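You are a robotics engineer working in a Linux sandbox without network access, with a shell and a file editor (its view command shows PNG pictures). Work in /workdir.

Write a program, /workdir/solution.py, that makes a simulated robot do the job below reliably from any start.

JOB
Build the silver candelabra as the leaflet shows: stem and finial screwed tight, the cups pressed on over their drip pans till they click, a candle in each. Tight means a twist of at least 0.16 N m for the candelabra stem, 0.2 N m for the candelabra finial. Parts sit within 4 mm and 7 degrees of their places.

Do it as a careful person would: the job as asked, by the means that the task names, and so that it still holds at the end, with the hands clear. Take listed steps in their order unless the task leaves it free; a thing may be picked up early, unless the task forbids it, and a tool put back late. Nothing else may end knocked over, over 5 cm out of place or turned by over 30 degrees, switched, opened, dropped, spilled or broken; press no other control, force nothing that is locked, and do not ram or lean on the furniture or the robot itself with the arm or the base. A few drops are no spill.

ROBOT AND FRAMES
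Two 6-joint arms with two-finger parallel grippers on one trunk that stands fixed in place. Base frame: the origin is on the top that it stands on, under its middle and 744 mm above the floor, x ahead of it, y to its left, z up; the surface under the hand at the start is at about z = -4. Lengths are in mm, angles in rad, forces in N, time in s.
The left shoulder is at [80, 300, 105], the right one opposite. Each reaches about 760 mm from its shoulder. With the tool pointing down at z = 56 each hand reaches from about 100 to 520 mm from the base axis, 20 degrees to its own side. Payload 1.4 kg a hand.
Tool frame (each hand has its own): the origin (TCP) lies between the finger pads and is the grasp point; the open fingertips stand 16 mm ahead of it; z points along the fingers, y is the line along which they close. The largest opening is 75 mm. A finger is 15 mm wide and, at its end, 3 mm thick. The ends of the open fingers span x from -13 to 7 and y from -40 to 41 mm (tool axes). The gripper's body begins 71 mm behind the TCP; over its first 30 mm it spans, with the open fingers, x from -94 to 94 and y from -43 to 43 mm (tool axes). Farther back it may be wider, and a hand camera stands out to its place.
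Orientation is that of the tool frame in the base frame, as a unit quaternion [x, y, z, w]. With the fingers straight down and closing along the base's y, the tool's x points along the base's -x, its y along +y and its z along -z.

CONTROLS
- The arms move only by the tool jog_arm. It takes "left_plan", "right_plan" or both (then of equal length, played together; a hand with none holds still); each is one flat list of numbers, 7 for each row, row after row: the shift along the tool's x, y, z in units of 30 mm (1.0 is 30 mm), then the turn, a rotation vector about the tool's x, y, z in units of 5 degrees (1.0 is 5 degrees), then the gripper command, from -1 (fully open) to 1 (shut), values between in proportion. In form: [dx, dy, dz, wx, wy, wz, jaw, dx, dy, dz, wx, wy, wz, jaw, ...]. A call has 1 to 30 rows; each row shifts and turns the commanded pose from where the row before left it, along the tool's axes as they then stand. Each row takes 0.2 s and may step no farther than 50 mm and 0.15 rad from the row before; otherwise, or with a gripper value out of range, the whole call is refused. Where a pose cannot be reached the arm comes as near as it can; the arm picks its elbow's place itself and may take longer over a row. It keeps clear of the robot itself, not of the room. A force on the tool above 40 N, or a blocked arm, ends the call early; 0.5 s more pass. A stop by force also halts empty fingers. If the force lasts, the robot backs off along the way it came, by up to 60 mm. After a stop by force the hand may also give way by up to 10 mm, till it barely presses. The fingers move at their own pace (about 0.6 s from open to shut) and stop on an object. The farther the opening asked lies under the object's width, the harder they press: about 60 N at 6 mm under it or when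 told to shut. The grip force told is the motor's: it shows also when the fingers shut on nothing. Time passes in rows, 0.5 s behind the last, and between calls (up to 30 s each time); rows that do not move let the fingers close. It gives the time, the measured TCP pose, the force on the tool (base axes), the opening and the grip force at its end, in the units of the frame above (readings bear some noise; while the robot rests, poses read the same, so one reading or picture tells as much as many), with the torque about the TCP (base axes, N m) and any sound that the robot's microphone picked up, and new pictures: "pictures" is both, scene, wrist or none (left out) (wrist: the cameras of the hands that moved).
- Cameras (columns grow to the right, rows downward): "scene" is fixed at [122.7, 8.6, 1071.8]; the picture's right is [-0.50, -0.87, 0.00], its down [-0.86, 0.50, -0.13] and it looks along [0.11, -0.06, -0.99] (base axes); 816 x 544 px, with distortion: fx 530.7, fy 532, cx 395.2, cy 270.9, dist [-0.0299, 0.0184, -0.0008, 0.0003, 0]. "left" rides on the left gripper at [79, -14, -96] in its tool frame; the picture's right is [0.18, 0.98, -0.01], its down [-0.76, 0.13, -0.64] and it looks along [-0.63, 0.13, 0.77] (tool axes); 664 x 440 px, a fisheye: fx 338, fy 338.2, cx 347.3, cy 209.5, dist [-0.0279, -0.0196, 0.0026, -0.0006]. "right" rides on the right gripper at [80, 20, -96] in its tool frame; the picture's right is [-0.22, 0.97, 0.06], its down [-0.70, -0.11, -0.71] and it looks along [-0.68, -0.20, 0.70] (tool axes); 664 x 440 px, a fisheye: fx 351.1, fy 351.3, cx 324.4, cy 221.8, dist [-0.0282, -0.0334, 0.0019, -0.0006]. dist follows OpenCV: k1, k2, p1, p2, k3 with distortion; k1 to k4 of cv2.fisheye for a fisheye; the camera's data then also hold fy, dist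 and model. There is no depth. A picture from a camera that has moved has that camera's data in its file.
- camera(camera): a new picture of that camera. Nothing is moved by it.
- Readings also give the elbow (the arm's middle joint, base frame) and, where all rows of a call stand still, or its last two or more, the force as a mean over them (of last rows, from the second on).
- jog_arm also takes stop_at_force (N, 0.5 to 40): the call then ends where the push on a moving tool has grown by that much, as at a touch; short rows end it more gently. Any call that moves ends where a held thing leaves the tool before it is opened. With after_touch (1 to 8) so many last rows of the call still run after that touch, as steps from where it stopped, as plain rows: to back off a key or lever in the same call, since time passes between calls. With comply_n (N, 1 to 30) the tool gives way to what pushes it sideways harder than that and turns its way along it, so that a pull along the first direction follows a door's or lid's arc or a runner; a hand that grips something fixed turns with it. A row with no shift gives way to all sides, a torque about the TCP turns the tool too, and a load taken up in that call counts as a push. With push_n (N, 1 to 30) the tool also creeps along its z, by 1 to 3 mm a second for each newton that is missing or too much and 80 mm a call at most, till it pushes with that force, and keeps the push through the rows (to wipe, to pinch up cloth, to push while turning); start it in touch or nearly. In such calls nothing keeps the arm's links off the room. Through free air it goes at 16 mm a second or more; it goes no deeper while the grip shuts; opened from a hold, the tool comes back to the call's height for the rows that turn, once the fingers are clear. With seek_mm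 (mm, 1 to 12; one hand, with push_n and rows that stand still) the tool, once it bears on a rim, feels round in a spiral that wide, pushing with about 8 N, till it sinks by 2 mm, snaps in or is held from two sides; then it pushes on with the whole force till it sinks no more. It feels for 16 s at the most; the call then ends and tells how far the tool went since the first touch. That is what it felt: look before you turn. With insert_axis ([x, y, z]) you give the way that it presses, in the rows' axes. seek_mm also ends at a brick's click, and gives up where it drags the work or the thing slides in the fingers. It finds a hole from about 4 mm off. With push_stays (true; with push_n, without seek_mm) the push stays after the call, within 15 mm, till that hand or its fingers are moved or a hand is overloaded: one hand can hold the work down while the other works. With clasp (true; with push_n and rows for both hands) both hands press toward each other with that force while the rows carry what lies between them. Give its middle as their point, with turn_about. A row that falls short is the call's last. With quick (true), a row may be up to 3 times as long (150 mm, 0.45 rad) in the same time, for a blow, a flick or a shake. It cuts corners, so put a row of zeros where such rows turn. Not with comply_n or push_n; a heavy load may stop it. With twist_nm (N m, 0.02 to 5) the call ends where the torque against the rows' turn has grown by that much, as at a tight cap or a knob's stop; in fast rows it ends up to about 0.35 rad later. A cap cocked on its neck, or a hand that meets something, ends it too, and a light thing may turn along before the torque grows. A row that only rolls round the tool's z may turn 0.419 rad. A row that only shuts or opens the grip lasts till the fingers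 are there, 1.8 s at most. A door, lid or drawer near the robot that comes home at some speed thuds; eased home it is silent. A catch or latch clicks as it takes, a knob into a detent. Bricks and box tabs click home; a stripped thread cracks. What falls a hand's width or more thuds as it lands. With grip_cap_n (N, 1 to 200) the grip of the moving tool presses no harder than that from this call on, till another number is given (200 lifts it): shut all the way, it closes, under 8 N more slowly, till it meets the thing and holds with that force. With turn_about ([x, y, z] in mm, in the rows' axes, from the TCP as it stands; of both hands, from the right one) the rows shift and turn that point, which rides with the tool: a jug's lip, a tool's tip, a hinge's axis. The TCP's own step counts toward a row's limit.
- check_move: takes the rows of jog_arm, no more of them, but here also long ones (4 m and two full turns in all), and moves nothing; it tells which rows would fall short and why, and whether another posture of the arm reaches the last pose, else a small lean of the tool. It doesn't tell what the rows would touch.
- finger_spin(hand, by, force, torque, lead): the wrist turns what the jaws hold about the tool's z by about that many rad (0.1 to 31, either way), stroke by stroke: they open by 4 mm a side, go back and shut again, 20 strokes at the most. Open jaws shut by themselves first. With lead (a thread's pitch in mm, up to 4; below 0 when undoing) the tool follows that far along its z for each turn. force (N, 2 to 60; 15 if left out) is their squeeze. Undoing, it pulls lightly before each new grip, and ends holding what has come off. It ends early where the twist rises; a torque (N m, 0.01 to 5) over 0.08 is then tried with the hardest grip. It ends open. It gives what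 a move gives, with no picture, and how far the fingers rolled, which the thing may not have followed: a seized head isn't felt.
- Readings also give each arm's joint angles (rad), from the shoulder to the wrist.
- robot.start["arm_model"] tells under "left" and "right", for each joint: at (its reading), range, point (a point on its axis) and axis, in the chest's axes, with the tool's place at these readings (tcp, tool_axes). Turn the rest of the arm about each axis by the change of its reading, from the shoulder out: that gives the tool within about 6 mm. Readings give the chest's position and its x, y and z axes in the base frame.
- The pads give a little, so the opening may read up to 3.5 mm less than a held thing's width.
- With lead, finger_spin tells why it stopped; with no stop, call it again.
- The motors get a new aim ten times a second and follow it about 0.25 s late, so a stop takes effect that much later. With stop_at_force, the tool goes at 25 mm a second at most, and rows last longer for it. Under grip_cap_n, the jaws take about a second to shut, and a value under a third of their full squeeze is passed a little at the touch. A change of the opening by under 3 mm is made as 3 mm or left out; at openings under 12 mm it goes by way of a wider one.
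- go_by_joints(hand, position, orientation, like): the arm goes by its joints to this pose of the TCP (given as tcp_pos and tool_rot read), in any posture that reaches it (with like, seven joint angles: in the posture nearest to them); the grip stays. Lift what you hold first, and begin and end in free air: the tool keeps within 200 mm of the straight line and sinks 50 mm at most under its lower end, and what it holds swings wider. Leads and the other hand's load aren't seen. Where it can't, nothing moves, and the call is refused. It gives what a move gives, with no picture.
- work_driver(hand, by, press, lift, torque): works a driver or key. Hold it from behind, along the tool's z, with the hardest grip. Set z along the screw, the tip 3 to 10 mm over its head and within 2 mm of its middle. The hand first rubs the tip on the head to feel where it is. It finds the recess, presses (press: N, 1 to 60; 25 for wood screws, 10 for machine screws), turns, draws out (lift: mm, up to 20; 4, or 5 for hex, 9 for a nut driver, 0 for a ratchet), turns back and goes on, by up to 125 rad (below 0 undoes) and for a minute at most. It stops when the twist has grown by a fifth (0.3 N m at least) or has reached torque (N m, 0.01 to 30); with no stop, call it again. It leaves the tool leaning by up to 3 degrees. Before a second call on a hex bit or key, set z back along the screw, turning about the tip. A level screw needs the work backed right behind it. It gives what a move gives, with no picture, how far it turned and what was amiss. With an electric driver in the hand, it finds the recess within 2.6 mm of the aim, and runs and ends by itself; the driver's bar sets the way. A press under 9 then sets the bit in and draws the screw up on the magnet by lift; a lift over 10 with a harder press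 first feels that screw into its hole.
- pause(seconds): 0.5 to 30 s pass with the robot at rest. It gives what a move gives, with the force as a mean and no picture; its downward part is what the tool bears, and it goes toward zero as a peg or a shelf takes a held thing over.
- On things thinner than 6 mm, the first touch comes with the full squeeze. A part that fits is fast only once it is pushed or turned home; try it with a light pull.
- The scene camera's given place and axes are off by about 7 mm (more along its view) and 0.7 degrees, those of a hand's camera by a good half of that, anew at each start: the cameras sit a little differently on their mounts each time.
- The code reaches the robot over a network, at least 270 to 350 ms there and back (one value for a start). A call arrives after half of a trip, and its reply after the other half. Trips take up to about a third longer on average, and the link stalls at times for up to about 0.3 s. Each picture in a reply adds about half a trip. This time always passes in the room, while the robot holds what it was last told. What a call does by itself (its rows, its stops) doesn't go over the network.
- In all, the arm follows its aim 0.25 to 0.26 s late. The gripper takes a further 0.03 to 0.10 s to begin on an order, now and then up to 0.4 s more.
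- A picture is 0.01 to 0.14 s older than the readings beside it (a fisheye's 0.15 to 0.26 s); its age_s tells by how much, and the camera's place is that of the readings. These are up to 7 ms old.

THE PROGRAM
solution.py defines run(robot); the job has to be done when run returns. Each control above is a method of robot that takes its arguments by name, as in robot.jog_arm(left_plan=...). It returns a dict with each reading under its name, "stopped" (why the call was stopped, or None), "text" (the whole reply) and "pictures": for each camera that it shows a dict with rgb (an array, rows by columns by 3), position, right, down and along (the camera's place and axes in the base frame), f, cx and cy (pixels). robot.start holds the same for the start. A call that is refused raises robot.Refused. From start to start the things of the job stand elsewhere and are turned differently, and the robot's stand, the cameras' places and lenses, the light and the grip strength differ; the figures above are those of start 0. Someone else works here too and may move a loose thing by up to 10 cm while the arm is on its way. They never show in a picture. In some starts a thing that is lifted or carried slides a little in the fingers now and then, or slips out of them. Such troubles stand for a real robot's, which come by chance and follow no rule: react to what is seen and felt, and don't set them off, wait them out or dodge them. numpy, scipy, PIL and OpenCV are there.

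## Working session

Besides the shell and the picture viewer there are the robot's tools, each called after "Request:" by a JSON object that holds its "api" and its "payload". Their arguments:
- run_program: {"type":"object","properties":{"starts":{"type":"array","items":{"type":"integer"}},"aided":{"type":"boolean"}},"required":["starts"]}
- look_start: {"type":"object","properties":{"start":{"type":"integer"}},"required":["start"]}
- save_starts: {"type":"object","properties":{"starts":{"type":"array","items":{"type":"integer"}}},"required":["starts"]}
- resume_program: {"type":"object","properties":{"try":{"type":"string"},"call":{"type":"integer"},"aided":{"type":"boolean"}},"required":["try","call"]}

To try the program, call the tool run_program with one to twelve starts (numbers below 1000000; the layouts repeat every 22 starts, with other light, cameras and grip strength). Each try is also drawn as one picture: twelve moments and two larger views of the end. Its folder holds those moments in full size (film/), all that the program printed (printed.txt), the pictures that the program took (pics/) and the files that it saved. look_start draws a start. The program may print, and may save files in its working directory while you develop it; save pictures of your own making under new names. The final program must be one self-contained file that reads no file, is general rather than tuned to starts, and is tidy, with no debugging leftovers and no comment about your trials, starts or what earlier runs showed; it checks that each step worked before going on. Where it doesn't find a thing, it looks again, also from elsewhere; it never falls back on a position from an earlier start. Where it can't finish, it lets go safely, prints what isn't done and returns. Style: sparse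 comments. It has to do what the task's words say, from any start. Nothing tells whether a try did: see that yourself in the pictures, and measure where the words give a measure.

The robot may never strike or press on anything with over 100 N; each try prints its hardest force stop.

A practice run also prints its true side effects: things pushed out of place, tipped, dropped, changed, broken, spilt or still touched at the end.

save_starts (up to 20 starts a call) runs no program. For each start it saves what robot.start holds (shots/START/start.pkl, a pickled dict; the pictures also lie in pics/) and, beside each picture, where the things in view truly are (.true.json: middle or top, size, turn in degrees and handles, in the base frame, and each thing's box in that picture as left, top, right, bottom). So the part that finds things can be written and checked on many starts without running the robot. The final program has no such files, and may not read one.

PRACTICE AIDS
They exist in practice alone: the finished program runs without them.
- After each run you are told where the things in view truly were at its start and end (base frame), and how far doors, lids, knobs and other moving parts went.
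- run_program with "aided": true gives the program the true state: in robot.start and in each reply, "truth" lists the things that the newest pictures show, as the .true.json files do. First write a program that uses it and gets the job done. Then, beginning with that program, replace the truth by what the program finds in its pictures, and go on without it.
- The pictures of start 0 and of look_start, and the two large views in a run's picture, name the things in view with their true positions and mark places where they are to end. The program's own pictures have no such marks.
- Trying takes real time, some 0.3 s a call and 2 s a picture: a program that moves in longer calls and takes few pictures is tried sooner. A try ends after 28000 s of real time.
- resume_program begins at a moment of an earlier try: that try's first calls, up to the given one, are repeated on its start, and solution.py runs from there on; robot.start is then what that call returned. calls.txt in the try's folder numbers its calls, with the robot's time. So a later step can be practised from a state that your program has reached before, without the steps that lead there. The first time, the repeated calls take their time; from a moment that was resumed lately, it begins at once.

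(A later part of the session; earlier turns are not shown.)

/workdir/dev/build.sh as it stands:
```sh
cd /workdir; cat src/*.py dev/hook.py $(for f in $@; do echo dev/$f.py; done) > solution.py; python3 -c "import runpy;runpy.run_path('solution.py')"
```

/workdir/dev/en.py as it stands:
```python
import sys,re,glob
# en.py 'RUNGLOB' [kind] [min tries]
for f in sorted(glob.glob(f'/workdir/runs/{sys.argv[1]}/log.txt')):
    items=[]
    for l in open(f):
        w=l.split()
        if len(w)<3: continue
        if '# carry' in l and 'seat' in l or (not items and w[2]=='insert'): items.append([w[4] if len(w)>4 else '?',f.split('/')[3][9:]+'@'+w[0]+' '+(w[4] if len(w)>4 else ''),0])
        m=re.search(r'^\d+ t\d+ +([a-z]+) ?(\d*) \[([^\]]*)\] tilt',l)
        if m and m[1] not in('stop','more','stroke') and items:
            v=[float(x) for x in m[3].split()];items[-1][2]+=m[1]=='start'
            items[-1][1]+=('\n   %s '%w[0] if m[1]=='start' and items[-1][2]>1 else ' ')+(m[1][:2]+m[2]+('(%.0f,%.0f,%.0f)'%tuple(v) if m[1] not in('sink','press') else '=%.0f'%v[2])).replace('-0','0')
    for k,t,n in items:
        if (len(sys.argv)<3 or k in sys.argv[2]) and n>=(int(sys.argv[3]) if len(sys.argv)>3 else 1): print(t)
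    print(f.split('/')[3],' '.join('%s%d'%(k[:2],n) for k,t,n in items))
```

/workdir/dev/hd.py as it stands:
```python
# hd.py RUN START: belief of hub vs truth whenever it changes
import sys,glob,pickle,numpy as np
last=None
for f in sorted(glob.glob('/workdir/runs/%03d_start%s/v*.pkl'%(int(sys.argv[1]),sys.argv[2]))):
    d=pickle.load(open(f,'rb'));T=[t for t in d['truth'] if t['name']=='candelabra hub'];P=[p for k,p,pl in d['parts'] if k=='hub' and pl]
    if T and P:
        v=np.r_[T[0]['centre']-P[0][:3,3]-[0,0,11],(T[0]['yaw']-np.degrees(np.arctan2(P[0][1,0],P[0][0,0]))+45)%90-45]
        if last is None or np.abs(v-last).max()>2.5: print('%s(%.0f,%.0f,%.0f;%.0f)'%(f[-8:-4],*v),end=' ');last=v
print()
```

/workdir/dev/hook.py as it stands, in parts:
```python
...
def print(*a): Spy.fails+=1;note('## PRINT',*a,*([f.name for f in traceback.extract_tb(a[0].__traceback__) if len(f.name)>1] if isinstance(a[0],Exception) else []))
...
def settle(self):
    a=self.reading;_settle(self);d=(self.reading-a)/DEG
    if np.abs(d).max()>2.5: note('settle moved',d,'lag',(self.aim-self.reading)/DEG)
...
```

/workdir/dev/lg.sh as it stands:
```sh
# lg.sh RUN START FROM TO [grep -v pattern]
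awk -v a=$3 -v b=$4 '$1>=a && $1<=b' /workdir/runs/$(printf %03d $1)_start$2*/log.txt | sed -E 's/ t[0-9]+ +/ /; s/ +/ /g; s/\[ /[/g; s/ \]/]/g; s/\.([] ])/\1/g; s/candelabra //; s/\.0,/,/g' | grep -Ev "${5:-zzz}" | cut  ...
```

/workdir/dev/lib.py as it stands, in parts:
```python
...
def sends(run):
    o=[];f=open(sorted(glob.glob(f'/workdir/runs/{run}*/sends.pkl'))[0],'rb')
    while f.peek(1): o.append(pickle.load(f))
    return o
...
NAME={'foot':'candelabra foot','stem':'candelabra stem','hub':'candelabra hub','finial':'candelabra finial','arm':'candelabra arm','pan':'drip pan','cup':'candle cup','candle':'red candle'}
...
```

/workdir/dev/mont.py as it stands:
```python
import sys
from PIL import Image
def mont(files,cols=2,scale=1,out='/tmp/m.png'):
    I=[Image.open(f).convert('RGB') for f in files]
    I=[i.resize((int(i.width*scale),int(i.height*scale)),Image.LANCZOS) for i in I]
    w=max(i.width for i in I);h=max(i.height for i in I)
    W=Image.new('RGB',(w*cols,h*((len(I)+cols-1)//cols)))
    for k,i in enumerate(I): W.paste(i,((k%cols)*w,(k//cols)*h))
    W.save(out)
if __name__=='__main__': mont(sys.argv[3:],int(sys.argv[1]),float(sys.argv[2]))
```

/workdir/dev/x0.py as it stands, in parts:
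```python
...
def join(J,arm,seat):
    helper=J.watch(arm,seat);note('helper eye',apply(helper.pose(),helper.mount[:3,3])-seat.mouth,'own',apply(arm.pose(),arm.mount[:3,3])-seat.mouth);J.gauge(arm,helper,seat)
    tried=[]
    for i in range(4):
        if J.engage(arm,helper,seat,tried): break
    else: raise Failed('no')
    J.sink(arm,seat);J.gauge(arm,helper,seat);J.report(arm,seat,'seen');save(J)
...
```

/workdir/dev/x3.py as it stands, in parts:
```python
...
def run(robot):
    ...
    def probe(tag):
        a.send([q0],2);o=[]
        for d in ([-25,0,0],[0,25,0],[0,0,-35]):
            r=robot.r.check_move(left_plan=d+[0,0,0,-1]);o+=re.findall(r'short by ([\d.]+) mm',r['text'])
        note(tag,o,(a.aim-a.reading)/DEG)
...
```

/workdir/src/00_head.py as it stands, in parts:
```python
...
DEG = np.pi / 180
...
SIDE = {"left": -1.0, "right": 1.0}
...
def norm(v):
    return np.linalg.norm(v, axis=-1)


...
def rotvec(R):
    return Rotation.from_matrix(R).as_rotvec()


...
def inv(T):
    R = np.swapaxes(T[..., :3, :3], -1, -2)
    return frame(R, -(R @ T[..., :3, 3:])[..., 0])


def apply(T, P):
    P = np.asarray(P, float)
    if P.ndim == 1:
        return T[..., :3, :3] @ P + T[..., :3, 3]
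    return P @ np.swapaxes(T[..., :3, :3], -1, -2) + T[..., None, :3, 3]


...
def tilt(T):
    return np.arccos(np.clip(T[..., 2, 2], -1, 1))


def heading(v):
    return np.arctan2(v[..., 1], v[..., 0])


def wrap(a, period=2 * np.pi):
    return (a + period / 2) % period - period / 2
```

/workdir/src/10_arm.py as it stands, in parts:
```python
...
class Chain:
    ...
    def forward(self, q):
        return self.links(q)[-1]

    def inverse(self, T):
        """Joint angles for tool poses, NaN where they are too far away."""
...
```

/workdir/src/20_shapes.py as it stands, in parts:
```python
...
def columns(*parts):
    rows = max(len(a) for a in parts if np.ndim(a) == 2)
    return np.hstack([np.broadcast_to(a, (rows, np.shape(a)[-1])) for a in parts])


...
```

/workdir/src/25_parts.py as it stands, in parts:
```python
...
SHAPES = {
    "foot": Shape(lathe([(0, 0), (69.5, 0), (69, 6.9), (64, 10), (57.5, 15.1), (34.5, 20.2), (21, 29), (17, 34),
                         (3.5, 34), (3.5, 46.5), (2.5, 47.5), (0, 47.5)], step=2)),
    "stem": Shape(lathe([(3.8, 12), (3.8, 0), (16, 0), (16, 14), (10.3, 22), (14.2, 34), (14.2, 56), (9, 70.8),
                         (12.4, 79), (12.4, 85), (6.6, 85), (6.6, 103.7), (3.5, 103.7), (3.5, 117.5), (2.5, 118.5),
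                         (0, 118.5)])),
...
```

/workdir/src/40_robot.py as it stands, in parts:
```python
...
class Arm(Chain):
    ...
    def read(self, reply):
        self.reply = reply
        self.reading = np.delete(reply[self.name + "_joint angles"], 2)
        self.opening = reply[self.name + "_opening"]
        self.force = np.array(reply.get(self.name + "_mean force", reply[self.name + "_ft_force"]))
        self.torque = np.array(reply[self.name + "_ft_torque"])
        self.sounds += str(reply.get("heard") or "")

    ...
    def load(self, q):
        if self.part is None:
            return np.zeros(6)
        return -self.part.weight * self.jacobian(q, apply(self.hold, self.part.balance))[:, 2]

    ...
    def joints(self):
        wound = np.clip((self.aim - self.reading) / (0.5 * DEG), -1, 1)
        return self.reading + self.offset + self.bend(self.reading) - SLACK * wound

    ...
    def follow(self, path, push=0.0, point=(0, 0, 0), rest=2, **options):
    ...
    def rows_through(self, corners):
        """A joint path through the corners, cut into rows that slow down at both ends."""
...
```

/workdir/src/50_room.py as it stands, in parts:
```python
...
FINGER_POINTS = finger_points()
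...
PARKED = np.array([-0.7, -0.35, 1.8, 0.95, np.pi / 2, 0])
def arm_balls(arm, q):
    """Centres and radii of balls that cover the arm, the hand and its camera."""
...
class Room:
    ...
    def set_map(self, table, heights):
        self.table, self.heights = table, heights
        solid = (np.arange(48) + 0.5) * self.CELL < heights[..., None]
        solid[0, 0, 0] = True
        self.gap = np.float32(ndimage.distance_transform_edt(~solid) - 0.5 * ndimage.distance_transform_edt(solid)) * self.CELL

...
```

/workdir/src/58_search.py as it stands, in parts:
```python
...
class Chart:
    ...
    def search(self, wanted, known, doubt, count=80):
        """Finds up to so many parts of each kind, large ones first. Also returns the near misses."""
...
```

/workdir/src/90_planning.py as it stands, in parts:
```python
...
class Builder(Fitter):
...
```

View /tmp/m.png

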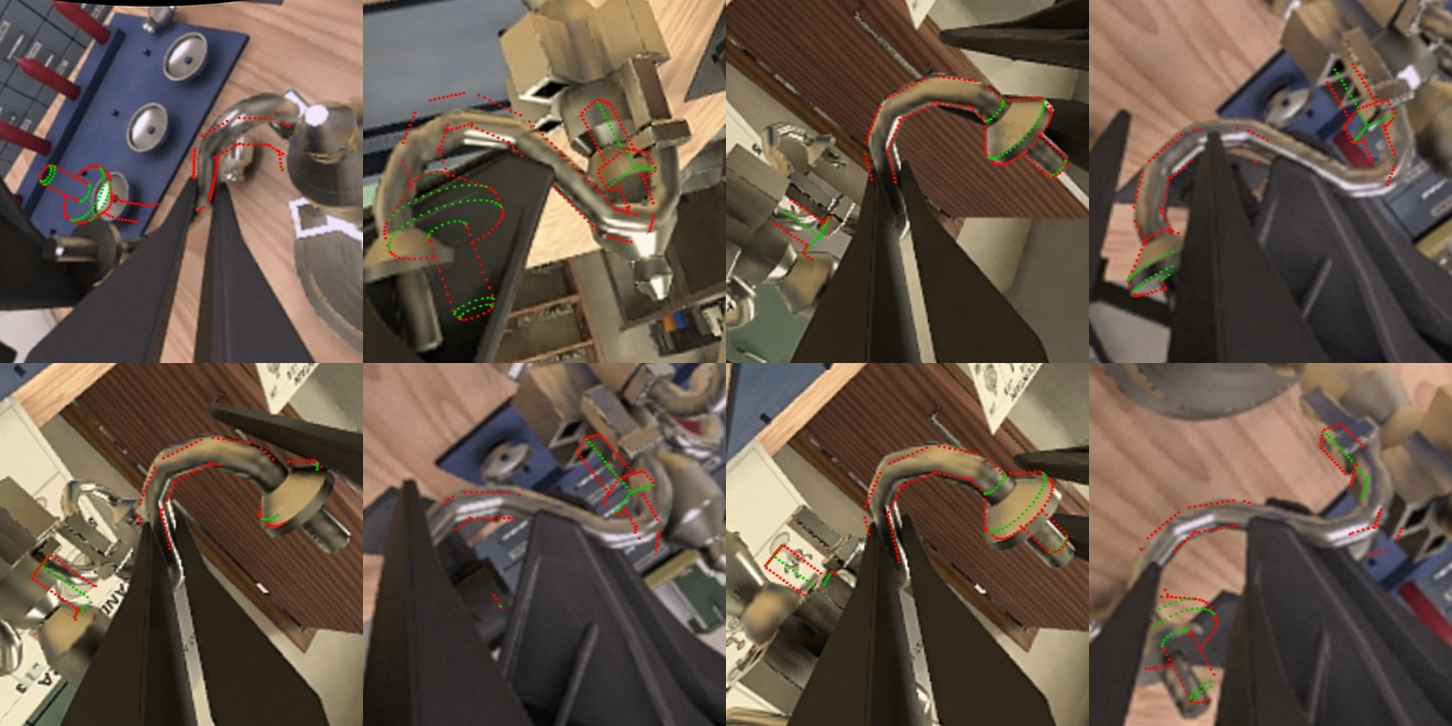

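```bash
cd /workdir; export OMP_NUM_THREADS=1; cat > /tmp/a.py <<'E'
exec(open('/workdir/dev/lib.py').read())
for f in sorted(glob.glob('/workdir/runs/027_start3/v0[3-6]*.pkl'))[::4]:
  d=pickle.load(open(f,'rb'))
  print(f[-8:-4],[(t['name'][-4:],np.int32(t['centre']).tolist(),t['yaw'],t['tilt']) for t in d['truth'] if t['name'] in('candelabra hub','candelabra foot')],[(p[:3,3].round().tolist(),round(float(heading(p[:3,0])/DEG))) for k,p,pl in d['parts'] if k in('hub',)])
E
python3 /tmp/a.py | awk '{k=$0; sub(/^[0-9]+ /,"",k); if(k!=p) print; p=k}'; S=runs/027_start3; python3 dev/mont.py 4 1.1 $S/f061[78]_anchor_host*
```

```text
0393 [('foot', [260, -4, 22], 107.0, 0), (' hub', [260, -4, 128], -139.0, 0)] [([260.0, 0.0, 119.0], 42)]
0407 [('foot', [260, -4, 22], 107.0, 0), (' hub', [260, -4, 128], -139.0, 0)] [([261.0, 2.0, 119.0], 42)]
0426 [('foot', [260, -5, 22], 107.0, 0), (' hub', [260, -4, 128], -138.0, 0)] [([261.0, 2.0, 119.0], 42)]
0663 [('foot', [254, -18, 22], 120.0, 0), (' hub', [254, -17, 128], -119.0, 0)] [([261.0, 2.0, 119.0], 42)]
0679 [('foot', [254, -18, 22], 120.0, 0), (' hub', [254, -17, 128], -119.0, 0)] [([261.0, -0.0, 119.0], 48)]
0695 [('foot', [254, -18, 22], 120.0, 0), (' hub', [254, -17, 128], -119.0, 0)] [([254.0, -12.0, 119.0], 61)]
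```

View /tmp/m.png

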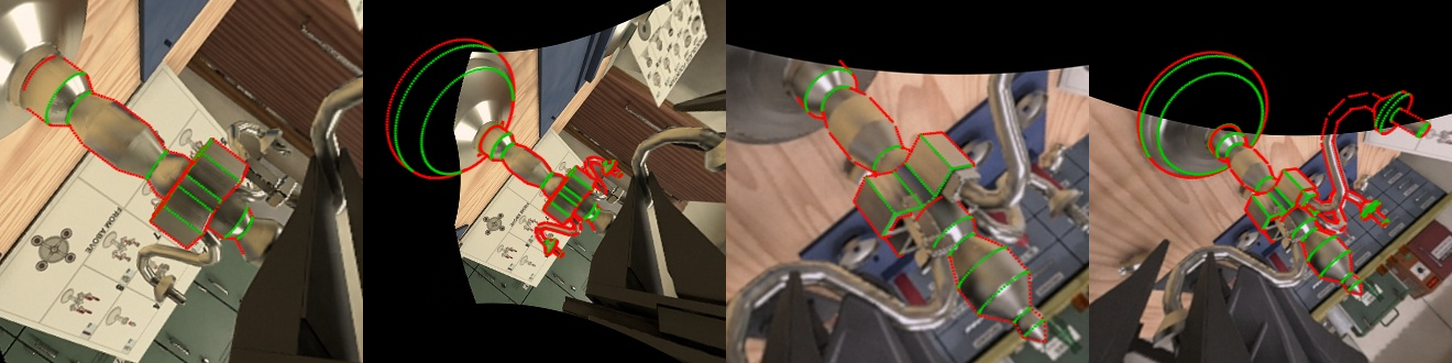

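```bash
cd /workdir; export OMP_NUM_THREADS=1; cat > dev/mv.py <<'E'
# mv.py RUN: when the foot truly moved
import sys,glob,pickle,numpy as np
for D in sorted(glob.glob('/workdir/runs/%03d_start*'%int(sys.argv[1]))):
  last=None;o=[]
  for f in sorted(glob.glob(D+'/v*.pkl')):
    T=[t for t in pickle.load(open(f,'rb'))['truth'] if t['name']=='candelabra foot']
    if T:
        v=np.r_[T[0]['centre'][:2],T[0]['yaw']]
        if last is not None and np.abs(v-last).max()>2.5: o.append('%s-%s(%.0f,%.0f;%.0f)'%(n,f[-8:-4],*(v-last)))
        last,n=v,f[-8:-4]
  print(D[23:],*o)
E
python3 dev/mv.py 27; sh dev/lg.sh 27 3 570 613 | grep -E 'host[5-9]|#|!!'; sh dev/lg.sh 27 15 455 490 'host[1-3] |sink'
```

```text
0 0140-0205(0,-8;-10)
11 0143-0203(0,-3;-4)
14 0142-0202(-4,-2;-4) 0398-0498(-5,-1;-6)
15 0161-0221(-5,-5;-10) 0484-0492(60,27;-6)
2 0159-0219(-1,-3;-7)
3 0160-0220(-8,-4;-5) 0653-0658(-6,-13;13) 0888-0893(-5,1;0)
574 anchor l host5 0.29 [-0.9 1.4 -1] [-0 0.4 0]
574 anchor r host5 0.37 [-0.7 0.1 0.3] [0.1 0.2 0.1]
579 anchor l host5 0.29 [-0 0.6 0.9] [-0.1 -0.1 0]
579 anchor r host5 0.37 [-0.5 0.2 0.1] [0 0.1 0.1]
579 # seated arm [-0.3 0.2 -0.4] 1.8 False
579 # carry arm [570 187 13] l 361 1.6 0.7 table [394 -130 7] lean 113
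597 # carry arm [424 -100 10] r 149 0.3 0.4 seat [247 17 141] lean 78
613 anchor r host6 0.37 [-2.4 -1.4 -1.8] [-0 0.4 -0.1]
613 anchor l host6 0.31 [-1.9 -0.1 -0.3] [0.1 0.3 -0]
457 find_hold l arm 0.36 [-1 0.6 0.7] [-7.4 -0.8 1.6]
457 picked 9.6
457 T arm [239, 173, 52.0] yaw 178.0 tilt 120 d [-7.5 0.7 -4.3]
457 insert
463 find_hold l arm 0.36 [0.1 0.2 -0.6] [2.5 1.7 2.8]
463 anchor l host4 0.39 [-1.1 0.4 -0.2] [0.5 0.3 -0.1]
463 anchor r host4 0.34 [-1.3 0.4 -2.2] [0.1 0.3 0.2]
463 gauge lr arm 0.34 [-0.4 0.8 0.3] [0.2 0.5 -0.2]
463 T arm [421, -157, 182.0] yaw 40.0 tilt 5 d [-6.9 1.4 -2.1]
466 find_hold l arm 0.36 [-0.2 0.4 0.2] [0.3 -0.3 -0.2]
466 anchor l host4 0.39 [-0.9 0.2 -0.7] [0.6 0.1 -0.3]
466 anchor r host4 0.34 [0.1 -0.1 -0.1] [0.1 0.4 0.2]
466 gauge lr arm 0.31 [-0 -0.2 0.5] [-0.6 1.1 1.3]
466 T arm [413, -160, 162.0] yaw 37.0 tilt 7 d [-6.4 1.9 -2.3]
466 start [-2.1 2.2 23.7] tilt [5.2 5.7 0.8] F [0.1 -0.5 0.9]
469 landed [-4.1 2.3 21.9] tilt [3.4 5.3 -0.3] F [-1.2 0.9 2.1]
470 slid [-3.1 -0.7 20.8] tilt [3.4 5 -0.6] F [-3.3 3.8 2.3]
471 slid [-2.8 -1.7 21.1] tilt [3.3 4.9 -0.8] F [-2.8 3.6 2.7]
472 slid [-3.3 -2.9 20.9] tilt [3.4 4.7 -1.3] F [-4 2.5 2.1]
473 slid [-0.8 -4.5 19.2] tilt [3.9 4.6 -1] F [-3.3 3.2 2]
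474 upright [-1.3 -2.5 16.7] tilt [-0.3 0 -0.4] F [0.3 -1.5 4.1]
484 find_hold l arm 0.29 [1.5 -2.3 0.9] [0.9 2.5 0.2]
484 anchor l host4 0.43 [0.2 -0.1 0.5] [0.4 0.2 0]
484 anchor r host4 0.34 [-0.1 -0.1 -0] [0.1 0.5 0.1]
484 gauge lr arm 0.31 [0 -0.4 0.8] [-0.7 0.1 0.1]
484 T arm [411, -160, 144.0] yaw 36.0 tilt 2 d [-7.6 2 -1.9]
484 seen [-1 1 2.4] tilt [1.3 1.8 0.4] F [-0.1 0.6 3.5]
486 ## PRINT the path is out of reach build install carry insert let_go follow
486 # recover
488 !! {'heard': 'thud'}
```

```bash
cd /workdir; export OMP_NUM_THREADS=1
cat > dev/xs.py <<'E'
def run(robot):
    B=Builder(robot);R=B.room;R.set_map(-50.0,R.heights*0);rng=np.random.default_rng(5)
    for a in B.arms: a.follow(a.rows_through(np.array([a.joints(),PARKED])));a.settle()
    out=[]
    for a,oq,N in ((B.arms[0],PARKED,250),(B.arms[1],PARKED,150),(B.arms[0],[0.8,0.3,1.6,0.3,1.3,1.0],200),(B.arms[0],[0.8,0.0,2.0,-0.4,1.9,-1.2],200)):
      o=a.other;o.follow(o.rows_through(np.array([o.joints(),oq])));o.settle()
      for n in range(N):
        while True:
            Q=rng.uniform([0,-0.3,0.4,-1.5,0.6,-2],[1.7,1.7,2.6,1.5,2.55,2],(200,6));T=a.forward(Q)
            ok=(T[:,2,3]>0)&(T[:,2,3]<400)&(T[:,2,2]<0.2)&(T[:,0,3]>110)&(np.abs(a.inverse(T)-Q).max(1)<1e-3)
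            Q=Q[ok];b,r=arm_balls(a,Q);d=(norm(b[:,14:,None]-arm_balls(o,o.aim)[0])-r[14:,None]-r).min((1,2));Q=Q[(d>-10)&(d<55)]
            if len(Q): q=Q[0];break
        via=q+[-0.35,-0.1,0,0,0,0]
        P=np.vstack([np.linspace(a.aim,via,9),via+(q-via)*np.linspace(0,1,23)[1:,None]**0.6])
        T=a.forward(P);st=inv(T[:-1])@T[1:]
        rows=columns(st[:,:3,3]/30,rotvec(st[:,:3,:3])/(5*DEG),[-1.0]).round(9)
        try: r=robot.check_move(**{a.name+'_plan':rows.ravel().tolist()})
        except robot.Refused as e: continue
        out.append((a.name,P,r['text'],o.reading))
    pickle.dump(out,open('self.pkl','wb'))
E
sh dev/build.sh xs; grep '# carry hub' runs/027_start14/log.txt | cut -c1-120;  sh dev/lg.sh 27 11 670 680;
```

```text
202 t504 # carry hub [588. 387.   7.] l 45 0.6 0.0 table [169.  95.  -2.] lean 27
220 t550 # carry hub [167. 100.   7.] l 55 0.5 0.0 table [169.  95.  -2.] lean 18
236 t592 # carry hub [167.  97.   7.] l 55 0.5 0.0 table [169.  95.  -2.] lean 18
253 t629 # carry hub [166.  96.   7.] l 2 1.5 2.5 seat [364.  70. 116.] lean 15
304 t742 # carry hub [167.  94.   7.] r 51 0.5 0.0 table [169.  95.  -2.] lean 0
322 t786 # carry hub [168.  92.   8.] l 2 1.1 2.5 seat [363.  71. 116.] lean 15
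670 T drip pan [398, -200, 164.0] yaw -155.0 tilt 2 d [2.3 -1.6 -1.6]
670 anchor r host8 0.28 [-0.5 -0.6 1.2] [-0.1 0.1 -0]
670 anchor r host1 0.34 [-1.1 0.6 -0.4] [0.2 0.2 0.3]
670 anchor l host8 0.24 [-0.1 -0.1 -0.4] [0.1 -0.3 -0.3]
670 anchor l host1 0.25 [-0.2 0.1 0.8] [-0.1 -0.1 -0.1]
670 check_seat rl pan 0.39 [1.2 -1 -1.6] [1 0.1 1.5]
670 # seated pan [1.4 0.8 -1.6] 1.0 False
670 # carry pan [268 -285 22] r 8 0.1 0.2 seat [457 -77 160] lean 33
675 pick r pan 0.35 [0 -1.7 -1.7] [0.9 -0.4 -0.5]
679 find_hold r pan 0.38 [0.8 -1 -1.8] [-7.4 -4.6 0.2]
679 picked 47.4
679 T drip pan [257, -270, 60.0] yaw -66.0 tilt 1 d [1.9 0.4 -1]
679 insert
679 ## PRINT the pan sits badly in the fingers build install carry insert
679 # recover
```

Request:
{"api": "run_program", "payload": {"starts": [0]}}

```text
start 0: the program ran to its end; ended at 310 s after 812 calls; force stops 0; side effects: none; picture: runs/028_start0/film.png
truly, at the start (base frame, mm): candelabra foot middle [420.0, -33.0, 19.0], turned -105.0 degrees; candelabra hub middle [129.0, -17.0, 7.0], turned -159.0 degrees; candelabra arm middle [308.0, 127.0, 9.0], turned 5.0 degrees; drip pan middle [222.0, -205.0, 17.0], turned 53.0 degrees; red candle middle [224.0, -328.0, 51.0], turned 178.0 degrees; candelabra arm middle [220.0, 199.0, 11.0], turned -106.0 degrees; drip pan middle [302.0, -203.0, 17.0], turned 6.0 degrees; red candle middle [307.0, -355.0, 51.0], turned -177.0 degrees; candelabra arm middle [297.0, 265.0, 15.0], turned -109.0 degrees; drip pan middle [382.0, -200.0, 17.0], turned -7.0 degrees; red candle middle [387.0, -352.0, 51.0], turned 108.0 degrees; candelabra arm middle [617.0, 263.0, 5.0], turned -153.0 degrees; drip pan middle [462.0, -197.0, 17.0], turned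 87.0 degrees; red candle middle [467.0, -349.0, 51.0], turned -44.0 degrees; candelabra stem middle [441.0, 84.0, 11.0], turned -153.0 degrees; candelabra finial middle [156.0, 282.0, 9.0], turned 59.0 degrees
truly, at the end (base frame, mm): candelabra foot middle [420.0, -33.0, 19.0], turned -105.0 degrees; candelabra hub middle [129.0, -17.0, 7.0], turned -159.0 degrees; candelabra arm middle [308.0, 127.0, 9.0], turned 5.0 degrees; red candle middle [224.0, -328.0, 51.0], turned 178.0 degrees; candelabra arm middle [220.0, 199.0, 11.0], turned -106.0 degrees; drip pan middle [302.0, -203.0, 17.0], turned 6.0 degrees; red candle middle [307.0, -355.0, 51.0], turned -177.0 degrees; candelabra arm middle [297.0, 265.0, 15.0], turned -109.0 degrees; drip pan middle [382.0, -200.0, 17.0], turned -7.0 degrees; red candle middle [387.0, -352.0, 51.0], turned 108.0 degrees; candelabra arm middle [617.0, 263.0, 5.0], turned -153.0 degrees; drip pan middle [462.0, -197.0, 17.0], turned 87.0 degrees; red candle middle [467.0, -349.0, 51.0], turned -44.0 degrees; candelabra stem middle [441.0, 84.0, 11.0], turned -153.0 degrees; candelabra finial middle [156.0, 282.0, 9.0], turned 59.0 degrees; candle cup middle [183.0, -120.0, 9.0], turned -32.0 degrees
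```

```bash
cd /workdir; export OMP_NUM_THREADS=1; cat > dev/t14.py <<'E'
exec(open('/workdir/dev/lib.py').read());import re,collections
D=pickle.load(open('/workdir/runs/028_start0/self.pkl','rb'))
hit,free=[],[]
for h,P,t,o in D:
    m=re.search(r"row (\d+): the arm would meet the other",t)
    if m: hit.append((h,P[int(m[1])],o));free.append((h,P[int(m[1])-1],o))
    elif 'every row' in t: free.append((h,P[-1],o))
print(len(hit),len(free))
G={'sh':range(2),'up':range(2,14),'elb':range(14,16),'fore':range(16,22),'wrist':range(22,25),'barrel':range(25,29),'cam':range(29,35),'plate':range(35,50),'fing':range(50,50+2*len(FINGER_POINTS))}
def pts(a,q):
    b,r=arm_balls(a,q);F=FINGER_POINTS+[0,37.5,0];F=apply(a.forward(q),np.vstack([F,F*[1,-1,1]]));return np.vstack([b,F]),np.r_[r,np.zeros(len(F))]
def feats(h,q,oq):
    P,r=pts(Chain(h),q);O,_=pts(Chain([x for x in SIDE if x!=h][0]),oq);d=norm(P[:,None]-O)-r[:,None]-r;o={}
    for a in G:
        for b in G: k='-'.join(sorted([a,b]));o[k]=min(o.get(k,999),d[np.ix_(list(G[a]),list(G[b]))].min())
    return o
H=[feats(*x) for x in hit];Fr=[feats(*x) for x in free]
for k in H[0]:
    f=np.sort([x[k] for x in Fr]);hh=np.array([x[k] for x in H if min(x,key=x.get)==k])
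    if len(hh)>3: print('%-13s free'%k,f[[0,3]].round(),len(hh),np.percentile(hh,[10,50,90,100]).round())
E
python3 dev/t14.py
```

```text
364 769
cam-sh        free [3. 5.] 8 [-1.  2.  9. 13.]
fing-sh       free [1. 4.] 11 [-3.  7. 13. 14.]
cam-up        free [-8. -4.] 5 [ 2.  7. 24. 30.]
plate-up      free [-5.  5.] 4 [-2.  5. 25. 32.]
fing-up       free [-12.  -6.] 17 [-3.  8. 27. 30.]
elb-wrist     free [ 3. 11.] 6 [ 6. 22. 34. 38.]
elb-fing      free [12. 16.] 5 [19. 37. 43. 45.]
fore-wrist    free [11. 15.] 15 [-37. -12.  41.  49.]
fore-plate    free [14. 18.] 12 [-42. -31.  20.  33.]
fing-fore     free [-1.  1.] 82 [-24.   4.  27.  48.]
wrist-wrist   free [-17.  17.] 6 [-52. -24. -10.  -7.]
barrel-wrist  free [10. 20.] 4 [-59. -46. -21. -15.]
cam-wrist     free [-3.  2.] 6 [-23. -10.   0.   4.]
plate-wrist   free [-7. -0.] 18 [-39. -28. -10.  -2.]
fing-wrist    free [-18.  -9.] 80 [-26. -12.   2.  12.]
barrel-plate  free [-19.  -9.] 12 [-37. -31. -17.   8.]
barrel-fing   free [-28. -28.] 42 [-28. -19.  -1.   7.]
cam-fing      free [-16. -11.] 10 [-12.  -2.   3.  31.]
```

```bash
cd /workdir; export OMP_NUM_THREADS=1; cat > /tmp/a.py <<'E'
exec(open('/workdir/dev/t14.py').read().split('H=[')[0]);f2=feats
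__name__='x';exec(open('/workdir/dev/t13.py').read().replace('G=','G1=').replace('G.items','G1.items'))
for s in (0,2,3,11,14,15):
    L={int(l.split()[0]):l for l in open(f'/workdir/runs/027_start{s}/log.txt') if '!!' in l and ('other arm' in l or 'body' in l)};last={};pn=0
    for x in sends(f'027_start{s}/'):
        last[x['h']]=x['read']
        if x['n'] in L and x['n']>pn+8:
            pn=x['n'];o=last[[h for h in SIDE if h!=x['h']][0]];f=f2(x['h'],x['read'],o) if 'other' in L[pn] else feats(x['h'],x['read'])
            print(s,pn,x['h'][0],x['by'],'other' if 'other' in L[pn] else 'body',Chain(x['h']).forward(x['read'])[:3,3].round(),[(k,round(f[k])) for k in sorted(f,key=f.get)[:3]],re.findall(r'by ([\d.]+)',L[pn]))
E
python3 /tmp/a.py
```

```text
364 769
277 943Traceback (most recent call last):
  File "/tmp/a.py", line 5, in <module>
    for x in sends(f'027_start{s}/'):
             ~~~~~^^^^^^^^^^^^^^^^^^
  File "<string>", line 9, in sends
IndexError: list index out of range
```

```bash
cd /workdir; export OMP_NUM_THREADS=1; sed -i "s#027_start{s}/')#027_start{s}')#" /tmp/a.py; python3 /tmp/a.py | tail -n +3
```

```text
0 259 r pick other [165. 281.  32.] [('fing-up', 12), ('fing-sh', 13), ('plate-up', 20)] ['3.0']
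0 277 r pick other [164. 274.  31.] [('fing-up', 13), ('fing-sh', 16), ('plate-up', 21)] ['3.0']
2 1021 r press other [404. -59. 193.] [('fing-fing', 21), ('fing-plate', 38), ('fing-wrist', 39)] ['18.0']
3 948 l pick other [ 158. -238.   56.] [('fing-sh', 6), ('fing-up', 15), ('plate-up', 27)] ['8.0']
3 967 r move body [ 172. -235.   72.] [('fing-upper', 14), ('plate-upper', 40), ('fing-base', 48)] ['4.0']
11 701 l move other [ 165. -249.  111.] [('fing-up', 13), ('fing-sh', 18), ('plate-up', 36)] []
11 760 l move other [ 170. -270.  120.] [('fing-up', 1), ('fing-sh', 12), ('plate-up', 22)] ['13.0']
11 781 r move body [ 181. -255.   73.] [('fing-upper', 14), ('plate-upper', 40), ('fing-base', 49)] ['8.0']
11 802 l move other [ 168. -262.  102.] [('fing-up', 3), ('fing-sh', 8), ('plate-up', 24)] ['8.0']
14 277 l go other [363.  61. 156.] [('fing-wrist', -23), ('plate-wrist', 2), ('fing-fing', 12)] ['5.0']
14 945 l engage other [397. 160. 198.] [('fing-fing', 4), ('fing-wrist', 5), ('fing-plate', 9)] ['4.0']
```

```bash
cd /workdir; export OMP_NUM_THREADS=1; cat > dev/sc.py <<'E'
import sys,glob,collections,numpy as np
S=collections.defaultdict(list)
for f in glob.glob('/workdir/runs/%03d_*/log.txt'%int(sys.argv[1])):
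    for l in open(f):
        w=l.split()
        if len(w)>6 and w[2] in('find_hold','gauge','pick','check_seat','put_down','inspect') and w[5][:2]=='0.': S[w[4],w[2]+str(min(len(w[3]),2))].append(float(w[5]))
for k in sorted({a for a,b in S}): print(k,*['%s n%d %s'%(b,len(S[a,b]),'/'.join('%.0f'%x for x in 100*np.percentile(S[a,b],[5,25,50,90]))) for a,b in sorted(S) if a==k],sep=' | ')
E
python3 dev/sc.py 27; cat > /tmp/a.py <<'E'
exec(open('/workdir/dev/lib.py').read())
# true changes of the hold between own views (tilt/yaw only)
for D in sorted(glob.glob('/workdir/runs/027_*')):
  o=[]
  for f in sorted(glob.glob(D+'/v*.pkl')):
    if int(f[-8:-4])>1100: break
    d=pickle.load(open(f,'rb'))
    if d['held']:
        P=d['tool']@d['hold'];c=apply(P,SHAPES[d['held']].centre);T=[t for t in d['truth'] if t['name']==NAME[d['held']]]
        if not T: continue
        t=min(T,key=lambda t:norm(t['centre']-c))
        if norm(t['centre']-c)>40: continue
        e=t['tilt']-tilt(P)/DEG,wrap(t['yaw']-heading(P[:3,0])/DEG,360)*(d['held']=='arm')
        if np.abs(e).max()>6: o.append('%s:%s(%.0f,%.0f)'%(f[-7:-4],d['held'][:2],*e))
  print(D[23:],*o)
E
python3 /tmp/a.py
```

```text
arm | check_seat2 n28 25/28/29/34 | find_hold1 n238 8/18/30/39 | gauge2 n122 11/25/29/35 | inspect2 n54 25/28/29/32 | pick1 n44 25/29/30/37 | put_down1 n11 21/31/35/37
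cup | find_hold1 n5 34/35/39/40 | gauge2 n3 27/27/27/32 | pick1 n1 28/28/28/28 | put_down1 n1 39/39/39/39
finial | check_seat1 n6 27/29/30/32 | check_seat2 n6 30/31/32/35 | find_hold1 n41 29/35/37/46 | gauge2 n28 27/30/32/39 | inspect2 n16 21/23/24/29 | pick1 n12 24/27/33/41 | put_down1 n3 21/23/26/35
hub | check_seat2 n6 30/34/34/38 | find_hold1 n36 34/38/40/46 | gauge2 n20 35/37/38/42 | inspect2 n20 29/30/32/34 | pick1 n11 36/40/42/49 | put_down1 n5 37/39/43/44
pan | check_seat2 n10 16/31/36/39 | find_hold1 n327 31/38/41/44 | gauge1 n1 36/36/36/36 | gauge2 n42 28/34/37/42 | inspect2 n16 35/37/39/41 | pick1 n142 35/38/39/42 | put_down1 n128 34/36/37/40
stem | check_seat1 n6 30/33/34/36 | check_seat2 n6 31/31/31/34 | find_hold1 n28 30/35/36/45 | gauge1 n1 38/38/38/38 | gauge2 n17 29/32/34/37 | inspect2 n21 24/25/27/30 | pick1 n8 25/32/36/41 | put_down1 n2 34/36/37/39
0 514:ar(1,6) 577:ar(6,-2) 650:ar(-9,14) 655:ar(17,6) 660:ar(11,8) 671:ar(13,8) 679:ar(20,10) 683:ar(13,11) 692:ar(20,-8) 698:ar(16,5) 706:ar(9,10) 711:ar(10,11) 722:ar(15,6) 730:ar(21,8) 738:ar(-10,20) 767:ar(-9,20) 772:ar(17,9)
11
14 511:ar(1,12) 543:ar(10,-3) 711:ar(-1,-9)
15 457:ar(11,-3)
2 760:pa(46,0)
3 406:ar(1,9) 411:ar(-2,25) 425:ar(4,19) 431:ar(-1,25) 445:ar(29,20) 451:ar(17,22) 464:ar(-35,21) 612:ar(2,19) 617:ar(3,15) 627:ar(3,18) 633:ar(-3,21) 647:ar(-1,27) 865:ar(-0,-13) 870:ar(-1,-10) 887:ar(-0,-6)
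```

```bash
cd /workdir && ls && wc -l src/*.py && cat src/00_head.py src/10_arm.py
```

```text
dev
pics
runs
shots
solution.py
src
start0
tools_truth.py
   111 src/00_head.py
    60 src/10_arm.py
   156 src/20_shapes.py
    39 src/25_parts.py
    94 src/26_grasps.py
   113 src/28_view.py
   108 src/30_fit.py
   158 src/40_robot.py
   203 src/50_room.py
   109 src/55_calibration.py
   203 src/56_ground.py
   172 src/58_search.py
   224 src/70_hands.py
   314 src/80_joining.py
   293 src/90_planning.py
  2357 total
"""Builds the candelabra: stem, hub, finial, arms, drip pans, cups, candles."""
import contextlib
import copy
import functools
import itertools

import cv2
import numpy as np
from scipy import ndimage
from scipy.spatial import ConvexHull
from scipy.spatial.transform import Rotation

DEG = np.pi / 180
UP = np.array([0.0, 0.0, 1.0])
SIDE = {"left": -1.0, "right": 1.0}


class Failed(Exception):
    """A step did not work out."""


class Lost(Failed):
    """A part is not where it was thought to be."""

    def __init__(self, part, where):
        super().__init__(f"the {part.kind} is gone")
        self.part, self.where = part, where


class Stuck(Exception):
    """The job cannot be finished."""


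# ---------------------------------------------------------------- geometry

def first(option):
    return option[0]


def unit(v):
    v = np.asarray(v, float)
    return v / (np.linalg.norm(v, axis=-1, keepdims=True) + 1e-12)


def norm(v):
    return np.linalg.norm(v, axis=-1)


def rotation(v):
    return Rotation.from_rotvec(v).as_matrix()


def rotvec(R):
    return Rotation.from_matrix(R).as_rotvec()


def about(axis, angle):
    """Rotation matrices about the x, y or z axis (0, 1, 2)."""
    angle = np.asarray(angle, float)
    i, j = (axis + 1) % 3, (axis + 2) % 3
    R = np.zeros(angle.shape + (3, 3))
    R[..., axis, axis] = 1
    R[..., i, i] = R[..., j, j] = np.cos(angle)
    R[..., j, i] = np.sin(angle)
    R[..., i, j] = -R[..., j, i]
    return R


def frame(R=np.eye(3), p=(0, 0, 0)):
    R, p = np.asarray(R, float), np.asarray(p, float)
    T = np.zeros(np.broadcast_shapes(R.shape[:-2], p.shape[:-1]) + (4, 4))
    T[..., :3, :3], T[..., :3, 3], T[..., 3, 3] = R, p, 1
    return T


def inv(T):
    R = np.swapaxes(T[..., :3, :3], -1, -2)
    return frame(R, -(R @ T[..., :3, 3:])[..., 0])


def apply(T, P):
    P = np.asarray(P, float)
    if P.ndim == 1:
        return T[..., :3, :3] @ P + T[..., :3, 3]
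    return P @ np.swapaxes(T[..., :3, :3], -1, -2) + T[..., None, :3, 3]


def shifted(T, v):
    return frame(p=v) @ T


def turned(T, R, centre):
    return frame(R, centre - R @ centre) @ T


def between(a, b):
    """The smallest rotation that takes direction a to direction b."""
    c = np.cross(a, b)
    return rotation(unit(c) * np.arctan2(norm(c), np.dot(a, b)))


def tilt(T):
    return np.arccos(np.clip(T[..., 2, 2], -1, 1))


def heading(v):
    return np.arctan2(v[..., 1], v[..., 0])


def wrap(a, period=2 * np.pi):
    return (a + period / 2) % period - period / 2


# ---------------------------------------------------------------- kinematics

LOW = np.array([-2.583, -1.536, 0.035, -1.536, 0.035, -2.059])
HIGH = np.array([3.019, 2.059, 3.054, 1.536, 3.107, 2.059])
FLIP = np.diag([-1.0, 1.0, -1.0])
TCP = np.array([44.0, 0.0, 166.3])


class Chain:
    def __init__(self, name):
        self.name, self.side = name, SIDE[name]
        self.base, self.root = np.array([60, -300 * self.side, 105]), np.eye(4)

    def links(self, q):
        """Frames of the upper arm, forearm, wrist and tool."""
        q, s, quarter = np.moveaxis(q, -1, 0), self.side, np.pi / 2
        upper = self.root @ frame(about(2, s * q[0]), self.base) @ frame(about(1, q[1]), (20, 0, 0))
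        fore = upper @ frame(about(1, q[2] - quarter), (0, 0, 264))
        wrist = fore @ frame(about(1, q[3] - quarter), (245, 0, 60))
        R = about(0, s * (quarter - q[4])) @ about(2, -s * q[5]) @ FLIP
        return upper, fore, wrist, wrist @ frame(R, R @ TCP - 74 * UP)

    def forward(self, q):
        return self.links(q)[-1]

    def inverse(self, T):
        """Joint angles for tool poses, NaN where they are too far away."""
        T = inv(self.root) @ T
        R = T[..., :3, :3]
        wrist = T[..., :3, 3] - R @ TCP - self.base
        turn = heading(wrist)
        M = about(2, -turn) @ R @ FLIP
        pitch = np.arctan2(M[..., 0, 2], M[..., 2, 2])
        r, z = norm(wrist[..., :2]) - 20 + 74 * np.sin(pitch), wrist[..., 2] + 74 * np.cos(pitch)
        a, b = 264, np.hypot(245, 60)
        cos = (r * r + z * z - a * a - b * b) / (2 * a * b)
        bend = np.arccos(np.where(np.abs(cos) <= 1, cos, np.nan))
        shoulder = np.arctan2(r, z) - np.arctan2(b * np.sin(bend), a + b * cos)
        elbow = bend - np.arctan2(245, 60)
        return np.stack([self.side * turn, shoulder, elbow + np.pi / 2, pitch - shoulder - elbow + np.pi / 2,
                         np.pi / 2 + self.side * np.arcsin(np.clip(M[..., 1, 2], -1, 1)),
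                         -self.side * np.arctan2(M[..., 1, 0], M[..., 1, 1])], -1)

    def jacobian(self, q, point=(0, 0, 0)):
        """Shift of a point of the tool, and the tool's turn, for each joint."""
        T, moved = self.forward(q), self.forward(q + 1e-5 * np.eye(6))
        return np.c_[apply(moved, point) - apply(T, point), rotvec(moved[:, :3, :3] @ T[:3, :3].T)] / 1e-5


def play(q):
    """How far the joints are from their limits."""
    return np.nan_to_num(np.minimum(q - LOW, HIGH - q).min(-1), nan=-1)


def straight(a, b, steps):
    """Poses from a to b, without a."""
    t = np.linspace(0, 1, steps + 1)[1:, None]
    return frame(rotation(t * rotvec(b[:3, :3] @ a[:3, :3].T)) @ a[:3, :3], a[:3, 3] + t * (b - a)[:3, 3])
```

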